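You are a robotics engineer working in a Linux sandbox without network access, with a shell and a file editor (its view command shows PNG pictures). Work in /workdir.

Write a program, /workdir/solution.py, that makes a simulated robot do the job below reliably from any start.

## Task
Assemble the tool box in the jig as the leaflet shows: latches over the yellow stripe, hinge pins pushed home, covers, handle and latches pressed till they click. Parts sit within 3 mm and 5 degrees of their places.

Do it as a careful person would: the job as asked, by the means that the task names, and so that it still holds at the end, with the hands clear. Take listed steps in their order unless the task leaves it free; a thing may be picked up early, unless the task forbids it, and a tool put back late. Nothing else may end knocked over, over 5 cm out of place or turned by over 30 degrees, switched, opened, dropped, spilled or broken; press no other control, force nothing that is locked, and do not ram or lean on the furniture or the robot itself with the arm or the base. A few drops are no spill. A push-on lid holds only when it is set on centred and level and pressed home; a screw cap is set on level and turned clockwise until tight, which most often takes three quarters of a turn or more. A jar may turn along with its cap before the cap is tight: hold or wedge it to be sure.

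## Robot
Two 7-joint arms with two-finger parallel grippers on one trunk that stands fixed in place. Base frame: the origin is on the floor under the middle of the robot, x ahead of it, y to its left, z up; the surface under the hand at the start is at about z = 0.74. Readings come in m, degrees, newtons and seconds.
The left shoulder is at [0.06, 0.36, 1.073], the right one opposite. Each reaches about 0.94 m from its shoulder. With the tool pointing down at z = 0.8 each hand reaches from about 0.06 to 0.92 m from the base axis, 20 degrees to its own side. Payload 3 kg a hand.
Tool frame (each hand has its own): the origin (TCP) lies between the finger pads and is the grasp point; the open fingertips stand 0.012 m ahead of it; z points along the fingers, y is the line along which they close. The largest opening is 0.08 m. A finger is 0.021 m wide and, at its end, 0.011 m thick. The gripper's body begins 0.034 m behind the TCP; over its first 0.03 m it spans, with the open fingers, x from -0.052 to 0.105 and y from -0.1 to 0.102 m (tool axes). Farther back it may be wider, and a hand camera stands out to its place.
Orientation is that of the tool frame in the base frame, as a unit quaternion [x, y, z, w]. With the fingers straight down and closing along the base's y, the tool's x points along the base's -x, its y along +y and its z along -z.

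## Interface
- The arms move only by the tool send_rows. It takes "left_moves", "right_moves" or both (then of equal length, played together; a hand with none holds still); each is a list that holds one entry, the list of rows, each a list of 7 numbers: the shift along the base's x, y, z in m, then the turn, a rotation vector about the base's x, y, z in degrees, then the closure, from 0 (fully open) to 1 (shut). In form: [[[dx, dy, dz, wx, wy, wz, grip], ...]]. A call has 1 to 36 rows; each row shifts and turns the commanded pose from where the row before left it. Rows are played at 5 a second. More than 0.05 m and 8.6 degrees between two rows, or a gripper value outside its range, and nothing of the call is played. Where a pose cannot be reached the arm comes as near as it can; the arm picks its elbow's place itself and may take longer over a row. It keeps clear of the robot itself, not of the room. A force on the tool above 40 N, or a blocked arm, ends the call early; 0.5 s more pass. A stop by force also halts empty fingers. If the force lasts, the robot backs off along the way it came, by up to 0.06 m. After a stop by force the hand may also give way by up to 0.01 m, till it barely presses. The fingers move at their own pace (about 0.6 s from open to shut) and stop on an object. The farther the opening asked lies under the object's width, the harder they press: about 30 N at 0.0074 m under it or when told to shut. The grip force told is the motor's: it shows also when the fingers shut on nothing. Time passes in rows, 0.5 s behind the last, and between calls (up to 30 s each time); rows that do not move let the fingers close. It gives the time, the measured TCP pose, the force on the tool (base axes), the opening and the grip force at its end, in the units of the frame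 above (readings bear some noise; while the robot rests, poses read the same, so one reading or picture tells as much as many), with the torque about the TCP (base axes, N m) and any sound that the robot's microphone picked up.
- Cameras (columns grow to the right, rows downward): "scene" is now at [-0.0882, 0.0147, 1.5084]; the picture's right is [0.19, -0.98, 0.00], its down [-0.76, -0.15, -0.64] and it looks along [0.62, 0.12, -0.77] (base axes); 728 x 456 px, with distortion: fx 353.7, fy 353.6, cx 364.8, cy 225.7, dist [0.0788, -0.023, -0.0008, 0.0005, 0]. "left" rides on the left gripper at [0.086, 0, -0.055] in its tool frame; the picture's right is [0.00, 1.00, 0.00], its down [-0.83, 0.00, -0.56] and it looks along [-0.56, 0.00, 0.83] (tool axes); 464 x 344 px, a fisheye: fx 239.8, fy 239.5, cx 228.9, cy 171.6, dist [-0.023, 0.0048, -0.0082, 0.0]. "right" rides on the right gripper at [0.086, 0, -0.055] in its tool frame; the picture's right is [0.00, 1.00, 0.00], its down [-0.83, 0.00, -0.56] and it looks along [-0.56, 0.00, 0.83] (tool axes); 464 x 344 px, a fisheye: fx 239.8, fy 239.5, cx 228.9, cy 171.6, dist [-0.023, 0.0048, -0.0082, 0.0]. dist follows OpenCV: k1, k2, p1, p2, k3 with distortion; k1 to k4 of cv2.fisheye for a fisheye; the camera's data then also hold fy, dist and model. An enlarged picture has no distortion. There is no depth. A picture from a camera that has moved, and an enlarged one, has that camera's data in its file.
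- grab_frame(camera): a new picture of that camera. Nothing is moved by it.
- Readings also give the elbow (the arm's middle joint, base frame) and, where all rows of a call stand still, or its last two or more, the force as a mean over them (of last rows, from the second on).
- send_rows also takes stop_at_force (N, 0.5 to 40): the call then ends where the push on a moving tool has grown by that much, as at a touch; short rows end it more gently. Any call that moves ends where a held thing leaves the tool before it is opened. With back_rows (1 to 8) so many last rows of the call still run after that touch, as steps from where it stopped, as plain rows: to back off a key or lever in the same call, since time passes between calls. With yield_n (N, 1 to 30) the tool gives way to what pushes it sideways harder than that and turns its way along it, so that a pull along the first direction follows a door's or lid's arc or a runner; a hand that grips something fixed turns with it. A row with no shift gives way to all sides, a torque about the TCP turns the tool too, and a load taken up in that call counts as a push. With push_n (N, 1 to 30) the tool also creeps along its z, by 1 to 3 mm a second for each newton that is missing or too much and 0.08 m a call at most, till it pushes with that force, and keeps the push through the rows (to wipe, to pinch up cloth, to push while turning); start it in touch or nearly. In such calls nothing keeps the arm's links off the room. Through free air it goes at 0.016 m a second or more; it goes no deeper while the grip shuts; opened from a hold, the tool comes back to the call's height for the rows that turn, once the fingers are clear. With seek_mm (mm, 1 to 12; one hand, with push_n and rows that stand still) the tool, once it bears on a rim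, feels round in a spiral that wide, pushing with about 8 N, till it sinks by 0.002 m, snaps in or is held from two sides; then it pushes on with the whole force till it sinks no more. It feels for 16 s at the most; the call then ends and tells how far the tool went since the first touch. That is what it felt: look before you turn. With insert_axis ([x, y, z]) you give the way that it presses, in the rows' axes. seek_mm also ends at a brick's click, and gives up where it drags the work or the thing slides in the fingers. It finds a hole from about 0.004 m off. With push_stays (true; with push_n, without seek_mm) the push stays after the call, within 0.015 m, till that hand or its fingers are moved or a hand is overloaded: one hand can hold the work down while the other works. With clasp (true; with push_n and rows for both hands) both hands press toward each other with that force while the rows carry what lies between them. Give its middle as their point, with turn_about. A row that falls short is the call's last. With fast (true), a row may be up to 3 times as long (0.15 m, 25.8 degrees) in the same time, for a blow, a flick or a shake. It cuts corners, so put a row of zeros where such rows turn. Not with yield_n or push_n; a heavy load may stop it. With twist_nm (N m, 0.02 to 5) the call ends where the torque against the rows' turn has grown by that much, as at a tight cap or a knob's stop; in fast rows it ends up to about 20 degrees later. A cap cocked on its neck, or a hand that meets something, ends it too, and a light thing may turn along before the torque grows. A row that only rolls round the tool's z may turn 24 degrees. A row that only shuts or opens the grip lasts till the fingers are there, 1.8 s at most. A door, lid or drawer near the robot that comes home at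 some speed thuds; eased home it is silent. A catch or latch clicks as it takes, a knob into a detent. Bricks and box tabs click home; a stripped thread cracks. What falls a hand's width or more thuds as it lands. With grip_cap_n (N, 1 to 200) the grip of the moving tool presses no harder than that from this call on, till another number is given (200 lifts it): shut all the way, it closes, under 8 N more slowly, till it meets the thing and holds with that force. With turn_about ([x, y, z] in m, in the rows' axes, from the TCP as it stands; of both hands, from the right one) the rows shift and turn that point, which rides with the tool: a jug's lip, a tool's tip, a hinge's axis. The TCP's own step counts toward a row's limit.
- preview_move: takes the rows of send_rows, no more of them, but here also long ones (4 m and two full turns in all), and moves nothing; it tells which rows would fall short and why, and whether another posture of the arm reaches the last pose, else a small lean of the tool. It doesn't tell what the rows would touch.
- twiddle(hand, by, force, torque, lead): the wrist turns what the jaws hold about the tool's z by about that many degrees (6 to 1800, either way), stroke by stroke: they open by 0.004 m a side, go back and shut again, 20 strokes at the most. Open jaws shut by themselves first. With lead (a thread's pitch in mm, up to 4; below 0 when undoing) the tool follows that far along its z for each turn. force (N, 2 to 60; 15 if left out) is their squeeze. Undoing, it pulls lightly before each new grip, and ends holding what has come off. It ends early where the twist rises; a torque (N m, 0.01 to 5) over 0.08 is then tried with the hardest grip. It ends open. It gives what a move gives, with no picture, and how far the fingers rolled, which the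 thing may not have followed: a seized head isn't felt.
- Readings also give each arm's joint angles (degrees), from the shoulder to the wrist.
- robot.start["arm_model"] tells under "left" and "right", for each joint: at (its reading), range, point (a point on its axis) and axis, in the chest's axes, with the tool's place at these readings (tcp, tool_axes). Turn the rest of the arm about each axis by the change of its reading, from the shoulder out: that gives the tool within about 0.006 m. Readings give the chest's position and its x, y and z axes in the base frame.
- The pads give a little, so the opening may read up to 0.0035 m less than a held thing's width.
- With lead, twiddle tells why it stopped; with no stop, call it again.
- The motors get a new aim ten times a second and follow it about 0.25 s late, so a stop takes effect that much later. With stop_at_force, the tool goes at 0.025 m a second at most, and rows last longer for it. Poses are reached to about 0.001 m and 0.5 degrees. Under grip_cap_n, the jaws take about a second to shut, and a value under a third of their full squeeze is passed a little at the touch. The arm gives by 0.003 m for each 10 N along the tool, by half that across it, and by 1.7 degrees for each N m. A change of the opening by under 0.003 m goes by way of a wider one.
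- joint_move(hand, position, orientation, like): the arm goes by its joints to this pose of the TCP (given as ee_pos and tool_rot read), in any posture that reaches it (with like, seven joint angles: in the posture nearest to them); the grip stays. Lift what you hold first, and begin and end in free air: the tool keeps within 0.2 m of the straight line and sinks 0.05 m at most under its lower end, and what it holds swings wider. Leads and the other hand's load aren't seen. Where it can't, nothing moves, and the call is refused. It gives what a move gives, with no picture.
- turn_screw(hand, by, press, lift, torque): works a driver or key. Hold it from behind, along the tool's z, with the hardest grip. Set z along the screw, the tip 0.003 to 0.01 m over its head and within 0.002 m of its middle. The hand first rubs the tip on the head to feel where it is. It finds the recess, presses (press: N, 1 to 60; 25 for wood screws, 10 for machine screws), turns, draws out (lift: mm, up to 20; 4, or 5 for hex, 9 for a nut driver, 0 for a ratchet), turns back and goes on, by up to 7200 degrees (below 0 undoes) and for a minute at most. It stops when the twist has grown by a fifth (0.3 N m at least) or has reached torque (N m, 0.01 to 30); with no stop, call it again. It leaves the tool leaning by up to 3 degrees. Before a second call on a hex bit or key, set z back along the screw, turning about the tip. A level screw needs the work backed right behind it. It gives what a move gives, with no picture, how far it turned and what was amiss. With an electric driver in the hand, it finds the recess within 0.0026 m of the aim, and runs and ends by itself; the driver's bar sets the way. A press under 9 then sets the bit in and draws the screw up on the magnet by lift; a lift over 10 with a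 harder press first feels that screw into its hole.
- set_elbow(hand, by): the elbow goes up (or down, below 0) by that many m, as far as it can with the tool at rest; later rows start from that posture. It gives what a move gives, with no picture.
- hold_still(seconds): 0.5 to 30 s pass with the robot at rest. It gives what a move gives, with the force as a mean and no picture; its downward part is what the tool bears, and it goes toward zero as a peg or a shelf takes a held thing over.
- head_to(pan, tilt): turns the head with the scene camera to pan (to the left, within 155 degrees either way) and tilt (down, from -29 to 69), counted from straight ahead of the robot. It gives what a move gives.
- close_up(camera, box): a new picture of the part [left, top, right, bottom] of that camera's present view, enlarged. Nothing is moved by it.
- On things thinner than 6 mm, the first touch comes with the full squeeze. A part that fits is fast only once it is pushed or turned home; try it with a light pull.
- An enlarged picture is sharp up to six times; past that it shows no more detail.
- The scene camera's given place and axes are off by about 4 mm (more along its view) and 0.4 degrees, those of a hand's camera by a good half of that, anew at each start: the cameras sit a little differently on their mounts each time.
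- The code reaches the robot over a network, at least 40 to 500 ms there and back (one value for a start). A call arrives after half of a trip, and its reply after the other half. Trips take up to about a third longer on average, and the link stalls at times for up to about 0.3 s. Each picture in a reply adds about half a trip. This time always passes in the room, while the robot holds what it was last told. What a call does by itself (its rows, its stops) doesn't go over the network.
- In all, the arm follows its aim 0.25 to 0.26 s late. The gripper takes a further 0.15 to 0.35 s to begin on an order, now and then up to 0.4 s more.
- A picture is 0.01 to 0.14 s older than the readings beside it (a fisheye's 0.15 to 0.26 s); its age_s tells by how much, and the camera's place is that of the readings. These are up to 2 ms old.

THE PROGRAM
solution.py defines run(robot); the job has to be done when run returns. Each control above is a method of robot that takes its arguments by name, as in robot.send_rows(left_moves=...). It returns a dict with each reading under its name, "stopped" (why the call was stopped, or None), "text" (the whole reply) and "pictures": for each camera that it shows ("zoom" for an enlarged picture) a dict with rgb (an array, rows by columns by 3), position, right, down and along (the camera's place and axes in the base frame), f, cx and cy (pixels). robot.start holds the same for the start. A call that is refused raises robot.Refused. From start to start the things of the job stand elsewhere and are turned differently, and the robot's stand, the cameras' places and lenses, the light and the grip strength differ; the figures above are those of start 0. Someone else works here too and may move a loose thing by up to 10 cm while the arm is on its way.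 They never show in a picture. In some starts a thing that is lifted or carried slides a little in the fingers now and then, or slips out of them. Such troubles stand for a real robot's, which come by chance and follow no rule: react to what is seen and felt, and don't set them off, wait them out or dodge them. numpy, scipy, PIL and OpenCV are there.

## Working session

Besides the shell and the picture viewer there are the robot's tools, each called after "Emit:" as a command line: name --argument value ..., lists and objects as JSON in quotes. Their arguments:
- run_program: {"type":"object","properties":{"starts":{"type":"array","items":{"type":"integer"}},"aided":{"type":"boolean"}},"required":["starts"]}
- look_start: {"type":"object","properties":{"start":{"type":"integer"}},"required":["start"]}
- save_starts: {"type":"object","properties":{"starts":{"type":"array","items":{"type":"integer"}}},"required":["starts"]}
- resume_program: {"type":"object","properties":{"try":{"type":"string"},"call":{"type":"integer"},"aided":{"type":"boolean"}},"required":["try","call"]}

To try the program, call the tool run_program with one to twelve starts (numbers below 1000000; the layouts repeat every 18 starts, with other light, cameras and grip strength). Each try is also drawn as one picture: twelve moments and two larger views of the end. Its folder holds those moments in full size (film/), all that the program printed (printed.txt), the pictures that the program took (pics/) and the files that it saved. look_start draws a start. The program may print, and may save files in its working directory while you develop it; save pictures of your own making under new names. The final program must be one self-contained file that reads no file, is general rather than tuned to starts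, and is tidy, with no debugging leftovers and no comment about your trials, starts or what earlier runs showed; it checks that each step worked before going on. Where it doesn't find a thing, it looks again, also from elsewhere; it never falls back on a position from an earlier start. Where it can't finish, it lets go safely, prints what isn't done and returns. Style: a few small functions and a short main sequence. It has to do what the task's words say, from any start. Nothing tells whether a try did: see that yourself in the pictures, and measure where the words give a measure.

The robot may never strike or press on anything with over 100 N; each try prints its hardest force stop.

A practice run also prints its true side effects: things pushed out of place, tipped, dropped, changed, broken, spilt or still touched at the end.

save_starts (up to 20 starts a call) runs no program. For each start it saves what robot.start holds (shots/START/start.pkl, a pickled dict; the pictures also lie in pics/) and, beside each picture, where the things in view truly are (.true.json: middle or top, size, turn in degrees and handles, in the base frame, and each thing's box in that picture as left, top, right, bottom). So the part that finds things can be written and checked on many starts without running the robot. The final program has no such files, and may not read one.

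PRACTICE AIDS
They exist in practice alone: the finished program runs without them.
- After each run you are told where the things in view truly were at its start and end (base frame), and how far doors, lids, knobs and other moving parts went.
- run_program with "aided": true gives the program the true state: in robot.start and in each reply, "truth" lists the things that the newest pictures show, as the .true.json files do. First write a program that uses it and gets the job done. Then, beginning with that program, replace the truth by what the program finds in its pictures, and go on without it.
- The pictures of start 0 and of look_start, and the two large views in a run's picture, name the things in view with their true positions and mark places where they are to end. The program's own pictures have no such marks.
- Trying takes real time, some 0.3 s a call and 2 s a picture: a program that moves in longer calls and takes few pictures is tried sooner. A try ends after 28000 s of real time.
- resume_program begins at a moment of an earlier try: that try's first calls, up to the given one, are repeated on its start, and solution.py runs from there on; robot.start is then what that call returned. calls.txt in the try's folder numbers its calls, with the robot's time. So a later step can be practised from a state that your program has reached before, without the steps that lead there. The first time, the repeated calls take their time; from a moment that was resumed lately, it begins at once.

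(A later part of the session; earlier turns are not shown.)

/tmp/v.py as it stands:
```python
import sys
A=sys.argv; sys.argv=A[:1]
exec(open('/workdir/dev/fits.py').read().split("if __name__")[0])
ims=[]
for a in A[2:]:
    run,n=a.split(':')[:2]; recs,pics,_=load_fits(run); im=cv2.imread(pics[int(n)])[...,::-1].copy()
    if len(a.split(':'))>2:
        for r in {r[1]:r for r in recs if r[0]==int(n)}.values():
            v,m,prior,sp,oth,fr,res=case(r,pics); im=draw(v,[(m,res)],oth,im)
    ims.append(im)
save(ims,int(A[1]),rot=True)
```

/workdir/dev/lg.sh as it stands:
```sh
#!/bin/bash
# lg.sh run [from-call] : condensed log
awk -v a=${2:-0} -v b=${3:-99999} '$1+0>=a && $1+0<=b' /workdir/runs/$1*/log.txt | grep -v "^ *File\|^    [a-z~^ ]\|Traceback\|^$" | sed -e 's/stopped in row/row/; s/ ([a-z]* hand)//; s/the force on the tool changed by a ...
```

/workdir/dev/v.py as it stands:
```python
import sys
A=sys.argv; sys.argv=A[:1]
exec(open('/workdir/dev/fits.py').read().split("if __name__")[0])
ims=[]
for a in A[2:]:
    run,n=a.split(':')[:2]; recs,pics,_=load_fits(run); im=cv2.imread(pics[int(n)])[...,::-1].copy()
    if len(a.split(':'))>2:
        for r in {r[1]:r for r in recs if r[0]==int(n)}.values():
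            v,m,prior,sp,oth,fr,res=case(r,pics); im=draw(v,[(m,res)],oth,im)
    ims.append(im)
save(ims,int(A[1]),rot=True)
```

```bash
cd /workdir && W=330 dev/lg.sh 018_start0 55 | grep -v "fit JIG\|before ver" ; echo; W=330 dev/lg.sh 018_start3 | sed -n '/assemble lid/,/assemble pin/p;/assemble latch/,$p'; echo; W=200 dev/lg.sh 018_start7 24; tail -4 runs/018_start4/all.txt
```

```text
 56 158.2 fit LID pic 56 d [0.3 -0.4 -0.6 -0.7 0 -0] q 0.95 0.49 mid [615.8 99 862.3] yaw -90.0
 56 158.2 fit BODY pic 56 d [-0 -0 -0 0 0 0] q 0.00 0.00 mid [618.8 99.9 796.5] yaw -89.9
 59 164.6 ! right row 8: TOUCH [] at [551.9 103.6 849.6] F [0.5, -0.6, 2.3] w 3.1
 61 166.9 fit LID pic 61 d [0 -0 -0.2 0.1 0.7 0] q 0.95 0.58 mid [615.3 99.8 860.5] yaw -89.6
 61 166.9 fit BODY pic 61 d [-0.2 0.2 -0 0 0 -0] q 0.75 0.00 mid [618.9 100.1 796.5] yaw -90.0
 66 175.9 ! right row 8: TOUCH [] at [551.8 103 843.2] F [0.2, 0.2, 0.4] w 2.8
 66 175.9 let go [-1.2 0.6 64.8 -0.4 -0.2 0.1] F [0.2 0.2 0.4]
 70 180.7 fit LID pic 70 d [0.1 -0.2 -0.5 0 0.1 0] q 0.83 0.73 mid [617.7 101.1 832.3] yaw -89.8
 70 180.7 === assemble pin [-125 74.2 80.8] real 227
 73 197.8 fit PIN pic 73 d [-0.2 -0.5 -0 -0 -0 0.6] q 0.64 0.69 mid [425.1 181.9 765.8] yaw 0.6
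 73 197.8 pick PIN@[425 182 766] Hold(left c4.8 w11 at [395 181 766] spin 176 lean [19 -24] post [351 29 -16])
 76 205.2 ! left row 7: TOUCH [] at [395.7 183 782.5] F [-0.1, -0.5, 0.8] w 22.6
 76 205.2 TROUBLE the fingers met something beside the pin
 78 209.4 === assemble pin [125 74.2 80.8] real 248
 80 217.1 unwind left [-21 -12 55 161 -51 24 -101]
 83 231.2 fit PIN pic 83 d [-0.1 0.3 0 -0 0 -0.8] q 0.87 0.50 mid [425 182.2 765.8] yaw -0.2
 83 231.2 pick PIN@[425 182 766] Hold(right c1.8 w11 at [399 182 772] spin 0 lean [-0 -0] post [560 33 -103])
 88 241.7 ! right row 8: TOUCH [] at [400 183.9 775.4] F [0.2, 0.0, 1.8] w 22.5
 88 241.7 TROUBLE the fingers met something beside the pin
 90 245.9 === assemble latch [-75.2 -79.7 46.7] real 276
 92 253.7 unwind right [60 29 -2 107 2 42 56]
 95 264.8 fit LATCH pic 95 d [0.2 -0.7 0.1 0 -0.2 0.1] q 0.92 0.88 mid [404.7 -21.4 776.6] yaw -89.9
 95 264.8 pick LATCH@[405 -21 777] Hold(left c0.5 w4 at [400 -24 809] spin -89 lean [12 -0] post [462 38 16])
 98 271.6 closed 3.0 of 3.7 F [0 -0.9 -0.2]
 99 273.1 insert Hold(left c2.3 w4 at [537 173 866] spin -89 lean [12 0] post [444 40 -7]) LID@[617 100 832] [-75 -80 47 0 0 0]
102 278.1 fit LATCH pic 102 d [-0.8 0.2 -0.3 -0 0.9 0.1] q 0.88 0.78 mid [541.9 174.2 886.3] yaw -90.2
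102 278.1 fit LID pic 102 d [0.2 0.7 0 -0 0 0] q 0.92 0.57 mid [618.1 100.2 832.3] yaw -89.9
104 282.6 ! left row 5: TOUCH [] at [537.7 171.9 903.6] F [0.4, 0.3, 2.2] w 3.0
106 284.5 fit LATCH pic 106 d [-0.3 0 0.3 0.1 0.1 -0.1] q 0.92 0.76 mid [543.4 174.8 885.5] yaw -89.5
106 284.5 fit LID pic 106 d [-0 0.2 0 -0 0 0.1] q 0.90 0.56 mid [618.3 100.2 832.3] yaw -89.8
108 290.4 ! left ['heard: snap'] at [537.3 172.4 863.9] F [-2.2, 1.4, 4.7] w 3.0
108 290.4 let go [-74.2 -79.2 109.4 0.2 0.6 -0.1] F [-2.2 1.4 4.7]
110 294.2 push_home LATCH@[543 174 832] [536 175 863 -0 -0 -90]
113 299.5 unwind left [20 12 3 131 -16 42 -54]
117 306.6 ! left row 7: TOUCH [] at [538.6 172.5 875.8] F [-0.1, 0.9, 3.5] w 0.0
120 309.6 fit LATCH pic 120 d [0.1 -0.2 0 0.3 0.1 0.4] q 0.94 0.59 mid [542.6 175.1 832] yaw -89.4
120 309.6 === assemble latch [75.2 -79.7 46.7] real 328
123 326.1 fit LATCH pic 123 d [-3.6 0.1 -0 -0 -0 0.7] q 0.65 0.69 mid [368.9 -22.2 746.8] yaw -176.0
123 326.1 pick LATCH@[369 -22 747] Hold(right c16.2 w13 at [361 -16 761] spin -176 lean [2 -36] post [408 27 -24])
127 336.2 ! right row 9: TOUCH [] at [362.5 -16.2 761.4] F [0.1, -0.2, 0.6] w 24.4
128 337.7 closed 11.0 of 12.7 F [-0.1 -0.7 3.4]
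129 339.2 set_down Hold(right c2.8 w13 at [686 -204 761] spin -89 lean [36 0] post [574 44 -96])
131 351.2 ! right ['right hand out of reach, approached as far as the arm can: row 13 (row 13: joint 7 at its end (1 is at the shoulder); short by 0.001 m and 7.0 degrees)'] at [486.3 -87.1 921.5] F [0.7, 0.4, 0.0] w 11.0
133 353.8 unwind right [-56 33 80 143 -86 24 -209]
134 355.2 ! right ['right hand out of reach, approached as far as the arm can: row 2 (row 2: joint 7 at its end (1 is at the shoulder); short by 0.028 m and 6.0 degrees)'] at [489.6 -90.3 921.1] F [-0.1, -0.6, -0.5] w 11.0
134 355.2 TROUBLE the right hand did not get where it was going
136 359.0 ! right ['heard: thud'] at [489.4 -89.5 921.1] F [0.2, -0.1, 0.0] w 18.3
137 360.1 ! right ['right hand out of reach, approached as far as the arm can: row 1 (row 1: joint 7 at its end (1 is at the shoulder); short by 0.006 m and 0.0 degrees)'] at [489.5 -90 923] F [-0.8, -0.9, -0.2] w 18.3
140 364.7 unwind right [-58 38 82 142 -88 27 -209]
141 366.0 ! right ['right hand out of reach, approached as far as the arm can: row 2 (row 2: joint 7 at its end (1 is at the shoulder); short by 0.042 m and 4.0 degrees)'] at [490.3 -91.3 925.1] F [-0.6, -0.6, -0.3] w 18.3
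143 371.9 unwind right [62 16 -42 126 -128 -21 -143]
144 374.1 ! right ['right hand out of reach, approached as far as the arm can: row 5 (row 5: joint 5, 6 at its end (1 is at the shoulder); short by 0.022 m and 2.0 degrees)'] at [457.4 -221.5 984.3] F [-0.3, 0.0, 0.5] w 18.3
144 374.1 END real 391

161 443.2 === assemble lid [0 0 64.3] real 457
164 458.5 fit LID pic 164 d [4 -1.4 0.3 -0.1 -0.1 -0.5] q 0.76 0.62 mid [927.7 -347.9 756.3] yaw 136.7
164 458.5 pick LID@[928 -348 756] Hold(right c8.6 w2 at [864 -372 769] spin -43 lean [-16 -17] post [677 35 -111])
167 466.7 closed 2.6 of 2.5 F [-1.3 -0.1 1]
168 468.2 insert Hold(right c5.1 w2 at [778 -32 845] spin 89 lean [24 -0] post [676 51 42]) BODY@[719 -2 797] [0 0 64 0 0 0]
171 477.3 fit LID pic 171 d [0.1 0.2 0.5 0.7 0.1 -0.2] q 0.84 0.63 mid [718.7 -0.9 862.6] yaw -90.6
171 477.3 fit BODY pic 171 d [-0.1 -0 0 0 0 0] q 0.33 0.00 mid [719.1 -1.6 796.7] yaw -90.2
173 482.6 ! right row 6: TOUCH [] at [780 -31.6 862.2] F [-1.6, -0.4, -0.1] w 2.6
175 484.7 fit LID pic 175 d [-0 0 -0 0 -0 -0] q 0.85 0.65 mid [718 -2.3 864.4] yaw -90.1
175 484.7 fit BODY pic 175 d [-0 0.4 0 0 -0 0.2] q 0.50 0.00 mid [719.5 -1.6 796.7] yaw -90.1
177 490.4 ! right row 5: TOUCH [] at [780.5 -31 863] F [-0.3, -0.4, 0.7] w 2.6
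179 492.5 fit LID pic 179 d [-0 0 -0 0 0.1 -0] q 0.84 0.65 mid [718.2 -1.3 863.7] yaw -90.0
179 492.5 fit BODY pic 179 d [-0 -0.2 0 0 0 -0] q 0.42 0.00 mid [719.3 -1.6 796.7] yaw -90.1
181 498.2 ! right row 6: TOUCH [] at [779.6 -30.9 861.5] F [-0.5, 0.0, -0.5] w 2.6
181 498.2 TROUBLE the lid does not go in
184 504.5 === assemble pin [-125 74.2 80.8] real 512
376 934.9 === assemble latch [-75.2 -79.7 46.7] real 944
379 949.2 fit LATCH pic 379 d [-0.6 1.5 0.2 0.1 0.1 0.2] q 0.92 0.93 mid [727.7 -245.2 747] yaw -149.8
379 949.2 pick LATCH@[728 -245 747] Hold(right c0.2 w40 at [729 -247 755] spin 120 lean [11 6] post [618 46 79])
382 958.6 closed 39.3 of 40 F [0.2 0.2 0.5]
383 960.2 hand_over right 40 Way(Hold(left c3.1 w4 at [637 72 866] spin -89 lean [12 0] post [579 53 -7]) meet [540 -60 910 30 -81 -106])
385 964.1 fit LATCH pic 385 d [-0.1 0.4 -1 0.1 -0.2 -0.1] q 0.93 0.79 mid [563.3 -79.6 907.5] yaw -130.4
387 977.6 ! left ['left hand out of reach, approached as far as the arm can: row 13 (row 13: joint 6, 7 at its end (1 is at the shoulder); short by 0.002 m and 4.0 degrees)'] at [509.5 136.9 1030.6] F [-0.8, 0.5, 0.2] w 15.9
389 983.7 unwind left [-15 -13 52 143 112 3 98]
390 986.6 ! left ['left hand out of reach, approached as far as the arm can: row 9 (row 9: joint 5, 7 at its end (1 is at the shoulder); short by 0.005 m and 2.0 degrees)'] at [491.6 20.2 997.3] F [0.0, -0.6, -0.3] w 15.9
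390 986.6 TROUBLE the left hand did not get where it was going
393 992.6 === assemble latch [75.2 -79.7 46.7] real 1007
396 1010.0 unwind left [118 -49 -79 144 -134 42 -11]
398 1018.4 fit LATCH pic 398 d [-0.4 0.1 0.3 -0 -0.1 0.1] q 0.93 0.90 mid [573.2 -133.1 747.1] yaw 89.6
398 1018.4 pick LATCH@[573 -133 747] Hold(left c1.9 w40 at [572 -133 755] spin 0 lean [-0 -12] post [608 29 104])
405 1032.0 ! left row 1: the force on the tool passed its limit at 40 N (the readings are from after the stop) [] at [573 -131.5 757.5] F [-0.8, 0.5, -0.1] w 12.2
405 1032.0 closed 12.2 of 40 F [-0.8 0.5 -0.1]
405 1032.0 TROUBLE the fingers did not close on the latch
409 1044.4 END real 1057

 24 61.4 calibrated [([-1.02, -1.74, -2.17, 0.03, 0.4, 0.01], np.float64(0.9993)), ([0.0, 2.91, -2.28, -0.16, 0.27, 0.1], np.float64(1.0012))] [615.06, 49.7, 751.99, -0.01, -0.03, -90.04]
 24 61.4 === assemble body [0 0 0] real 124
 26 94.8 fit BODY pic 26 d [-4 -1.7 -0 0 -0.1 -9] q 0.15 0.12 mid [665.3 453.9 784.5] yaw -87.9
 26 94.8 TROUBLE the body is not where it was
 28 100.0 set_aside HANDLE@[463 -43 764]
 31 111.7 unwind left [-22 32 15 96 -10 51 -81]
 33 116.0 fit HANDLE pic 33 d [-0.5 -0.6 -0.2 -0 -0 -0.1] q 0.66 0.39 mid [463 -43.4 764.3] yaw 103.1
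 33 116.0 pick HANDLE@[463 -43 764] Hold(left c0.2 w21 at [463 -46 786] spin -76 lean [12 3] post [528 43 22])
 36 122.9 closed 21.5 of 21.2 F [0.8 0.1 0.9]
 37 124.5 set_down Hold(left c0.4 w21 at [741 284 786] spin 29 lean [-6 10] post [637 57 75])
 38 128.6 ! left row 15: the held thing left the tool [] at [646.4 174.9 895.5] F [0.5, 1.5, -0.6] w 0.0
 38 128.6 TROUBLE the handle has slipped out of the fingers
 38 128.6 ^^
 38 128.6 END real 172
107 233.7 r 1  [390.8 212.7 795. ] [0.4, -0.3, 0.4] 14.5 [-87 -55 136  90  53  62  30] 
108 234.8 r 1  [390.6 212.7 795. ] [0.3, -0.9, -1.1] 1.6 [-87 -55 136  90  53  62  30] 
109 236.0 r 3  [390.9 213.5 804.7] [0.5, 0.6, -1.1] 1.6 [-86 -55 135  91  53  63  30] 
110 237.3 r 3  [389.4 212.2 917.7] [-0.3, 0.1, -0.9] 1.6 [-82 -45 129  92  46  71  34] 
```

```bash
cd /workdir && for r in 018_start3 018_start4; do W=220 dev/lg.sh $r | sed -n '/assemble pin/,/assemble holder/p' | grep -v "fit BODY\|===\|before"; done; awk '$1>=83 && $1<=89' runs/018_start0/all.txt;  awk '$1>=398 && $1<=405' runs/018_start3/all.txt; python dev/v.py 3 018_start0:83:d 018_start0:73:d 018_start3:398:d
```

```text
184 504.5 in_the_way 
184 504.5 set_aside HANDLE@[464 27 764]
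187 519.3 fit HANDLE pic 187 d [-1.2 -0.1 0 -0 -0 0] q 0.68 0.44 mid [462.4 27.4 764.5] yaw 85.5
187 519.3 pick HANDLE@[462 27 765] Hold(left c1.0 w21 at [462 25 786] spin -94 lean [12 -1] post [470 35 7])
191 527.6 closed 21.4 of 21.2 F [-0.7 0 0.1]
192 529.3 set_down Hold(left c0.2 w21 at [660 249 786] spin 30 lean [-6 10] post [562 46 76])
194 535.8 fit HANDLE pic 194 d [0.1 0 -0.8 -0.5 -0.4 0.3] q 0.64 0.33 mid [657.6 248.8 795.1] yaw 29.8
195 539.7 ! left row 9: TOUCH [] at [660 249.6 785.5] F [-0.2, -0.3, -0.3] w 21.4
195 539.7 let go [-248.4 -57.1 -11.2 0.1 -0.1 120.3] F [-0.2 -0.3 -0.3]
199 548.1 fit PIN pic 199 d [-1 0.3 0 0 0 -0.3] q 0.88 0.50 mid [525.6 38 765.8] yaw -0.2
199 548.1 pick PIN@[526 38 766] Hold(left c3.7 w11 at [500 37 772] spin 0 lean [10 -0] post [490 33 95])
201 555.0 ! left row 7: TOUCH [] at [500.1 36.9 773.5] F [-0.1, -0.7, -0.6] w 23.4
206 561.6 closed 9.6 of 11 F [0.5 1 7.4]
207 564.7 insert Hold(left c4.3 w11 at [789 141 839] spin -90 lean [-0 -10] post [641 40 -25]) BODY@[719 -2 797] [-125 74 81 0 0 0]
210 572.0 fit PIN pic 210 d [-0.4 0.3 -0.4 -0.6 0.2 -0.5] q 0.87 0.64 mid [789.6 160.8 831.4] yaw -89.7
215 580.4 ! left row 5: TOUCH [] at [788.1 174.9 838.7] F [0.5, 1.4, -1.6] w 9.6
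217 582.3 fit PIN pic 217 d [0.5 -0.1 -0.1 0.1 -1.8 0.9] q 0.90 0.64 mid [788.9 160.4 833.7] yaw -91.1
219 587.1 ! left row 5: TOUCH [] at [788.8 174.6 839.8] F [-0.3, 0.5, 0.9] w 9.6
221 588.9 fit PIN pic 221 d [0 0.1 0.1 -0.1 -0.4 0.2] q 0.92 0.64 mid [789.4 159.8 833.4] yaw -90.6
223 594.8 let go [-129.6 74.7 80.1 10.1 0 -0.2] F [-0.3 1.3 0.2]
225 598.0 push_home PIN@[790 116 832] [790 123 833 -0 0 -90]
233 611.0 fit PIN pic 233 d [-0.1 -1.3 -0.6 -0 -0.1 0.2] q 0.45 0.33 mid [788.5 105.3 832.3] yaw -89.9
236 623.6 fit PIN pic 236 d [-1.3 0.7 0.1 0 0 -0] q 0.87 0.50 mid [525.3 82.4 765.9] yaw -0.0
236 623.6 pick PIN@[525 82 766] Hold(right c1.2 w11 at [497 84 769] spin 2 lean [-20 -12] post [574 47 -116])
239 631.1 closed 9.6 of 11 F [-0.5 -2.3 0.5]
240 634.1 insert Hold(right c3.4 w11 at [789 -147 837] spin 90 lean [12 -10] post [632 36 42]) BODY@[719 -2 797] [125 74 81 0 0 180]
243 642.0 fit PIN pic 243 d [-1.1 0.1 -0.6 -0.3 3.3 -0.2] q 0.80 0.64 mid [788.8 -162.1 832.3] yaw 89.5
245 647.7 let go [132.9 73.7 80.7 -0.3 -15.7 178.8] F [0.9 -0.2 -0.8]
247 651.0 push_home PIN@[789 -119 833] [788 -127 833 0 0 90]
250 656.3 unwind right [-3 46 22 86 -5 36 -76]
257 667.2 fit PIN pic 257 d [-1 -0.7 -0.8 -0 -0.1 0.2] q 0.84 0.67 mid [789.2 -110.2 832.2] yaw 89.9
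 74 177.0 fit PIN pic 74 d [-0.4 0.2 0 0 0 1.1] q 0.72 0.43 mid [426 -11.9 765.8] yaw 1.1
 74 177.0 pick PIN@[426 -12 766] Hold(left c4.1 w11 at [400 -13 772] spin 1 lean [10 0] post [455 31 106])
 76 182.7 ! left row 7: TOUCH [] at [400.5 -13.3 773.6] F [0.7, 0.0, 0.3] w 23.2
 81 187.2 closed 9.5 of 11 F [0.3 0.6 5.7]
 82 189.7 insert Hold(left c3.0 w11 at [690 93 839] spin -90 lean [0 10] post [631 60 -25]) BODY@[619 -50 796] [-125 74 81 0 0 0]
 85 196.6 fit PIN pic 85 d [0.5 -0.1 0 0.1 -3 0.5] q 0.88 0.64 mid [688.3 112.2 832.1] yaw -89.9
 88 201.8 let go [-130.7 75.4 80.2 -9.8 -0 -0.3] F [-3.5 1.3 0.5]
 90 204.1 push_home PIN@[690 67 832] [690 75 833 0 0 -90]
 97 212.8 ! left row 9: TOUCH [] at [693 96.6 842.4] F [-0.7, 1.4, 1.1] w 0.1
100 215.1 fit PIN pic 100 d [-0.5 -0.1 0.3 0 -0 -0.1] q 0.87 0.57 mid [689.8 60.6 833.1] yaw -90.3
100 215.1 in_the_way 
100 215.1 set_aside yellow@[388 213 769]
103 228.4 fit yellow pic 103 d [0.3 0.2 0.4 -0 0.2 -0.3] q 0.93 0.93 mid [388.5 213.1 769.5] yaw 88.1
103 228.4 pick yellow@[389 213 770] Hold(right c0.2 w2 at [391 213 795] spin -1 lean [0 12] post [601 49 -95])
108 234.8 closed 1.6 of 2.5 F [0.3 -0.9 -1.1]
109 236.0 set_down Hold(right c0.2 w2 at [739 -332 795] spin 89 lean [-12 -0] post [601 44 28])
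110 237.3 "solution.py", line 879, in travel
Refused: it found no way there; nothing moved
110 237.3 END real 286
84 235.6 r 4  [400.2 184.8 805.1] [0.1, 0.4, -0.7] 22.5 [-83 -49 137 102  45  46  30] 
85 236.7 r 1  [400.1 184.1 806.5] [1.1, -0.2, -0.3] 22.5 [-83 -48 137 103  45  46  30] 
86 237.8 r 1  [399.1 183.8 807.4] [-0.7, -0.8, 0.4] 22.5 [-82 -49 136 103  44  47  31] 
87 238.9 r 1  [399.3 183.7 807.4] [-0.6, 0.7, -0.2] 22.5 [-82 -49 136 103  44  47  31] 
88 241.7 r 8 7 [400.  183.9 775.4] [0.2, 0.0, 1.8] 22.5 [-84 -52 139 102  48  44  29] STOP
89 243.8 l 6  [ 380.3  539.1 1179.2] [0.4, 0.3, 0.5] 22.6 [-49 -36  15 135   9  79 -18] 
399 1022.3 l 4  [ 572.6 -133.2  807.1] [0.1, -0.1, -0.2] 51.9 [ 56  46 -12  94   0  31  47] 
400 1025.5 l 11 7 [ 571.8 -133.3  758.6] [-0.2, 0.4, 5.1] 52.2 [ 55  51 -11  92   0  28  47] 
401 1026.7 l 1  [ 571.8 -133.3  758.5] [0.5, 0.3, 5.5] 52.2 [ 55  51 -11  92   0  28  47] 
402 1028.0 l 1  [ 572.1 -133.3  758.6] [-1.2, 2.7, 9.0] 52.3 [ 55  51 -12  92   0  28  48] 
403 1029.4 l 1  [ 572.1 -133.3  758.6] [-0.6, 0.8, 10.7] 51.9 [ 55  51 -12  92   0  28  48] 
404 1030.6 l 1  [ 572.1 -133.3  758.6] [-1.3, 0.9, 12.6] 52.1 [ 55  51 -12  92   0  28  48] 
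405 1032.0 l 1  [ 573.  -131.5  757.5] [-0.8, 0.5, -0.1] 12.2 [ 55  52 -11  91   0  29  47] STOP
```

View /workdir/pics/m.png

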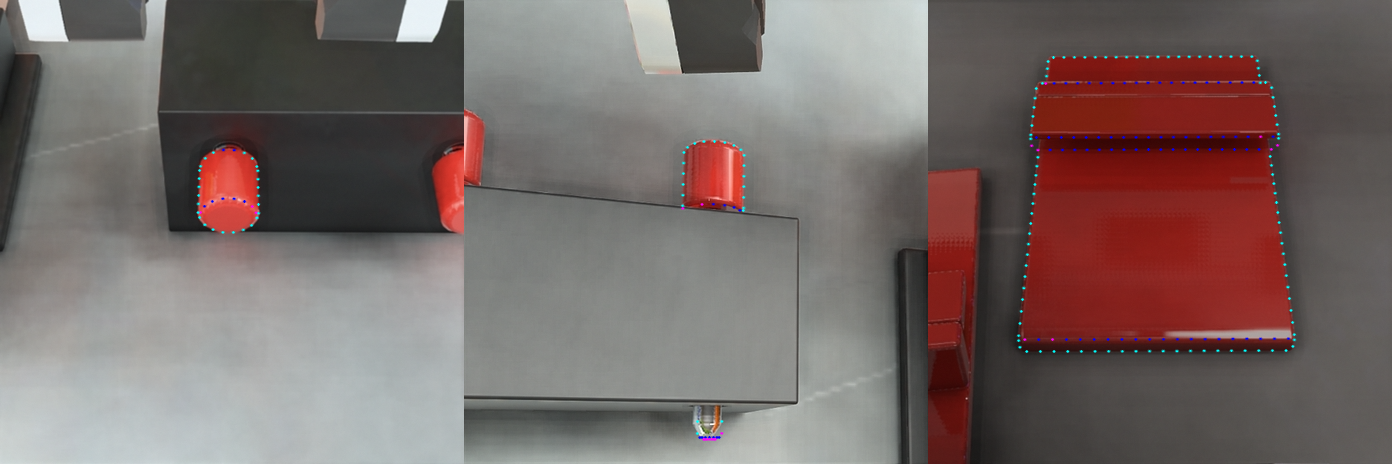

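```bash
cd /workdir && ls && wc -l src/*.py dev/*.py
```

```text
dev
pics
runs
shots
solution.py
src
start0
tr.py
   187 src/a_geometry.py
    74 src/b_models.py
   177 src/c_fit.py
   159 src/d_motion.py
   119 src/e_find.py
    75 src/f_kinds.py
   219 src/g_bench.py
   166 src/h_plan.py
   210 src/i_work.py
    19 src/j_main.py
    45 dev/ba.py
    67 dev/base0.py
     4 dev/build.py
    28 dev/fits.py
    28 dev/lib.py
    18 dev/mont.py
    19 dev/mount.py
    80 dev/pm.py
    28 dev/tune.py
    17 dev/util.py
    11 dev/v.py
    21 dev/x_collect.py
     6 dev/x_common.py
    24 dev/x_explore.py
    47 dev/x_reach.py
    26 dev/x_servo.py
    38 dev/x_touch.py
   107 dev/x_trace.py
  2019 total
```

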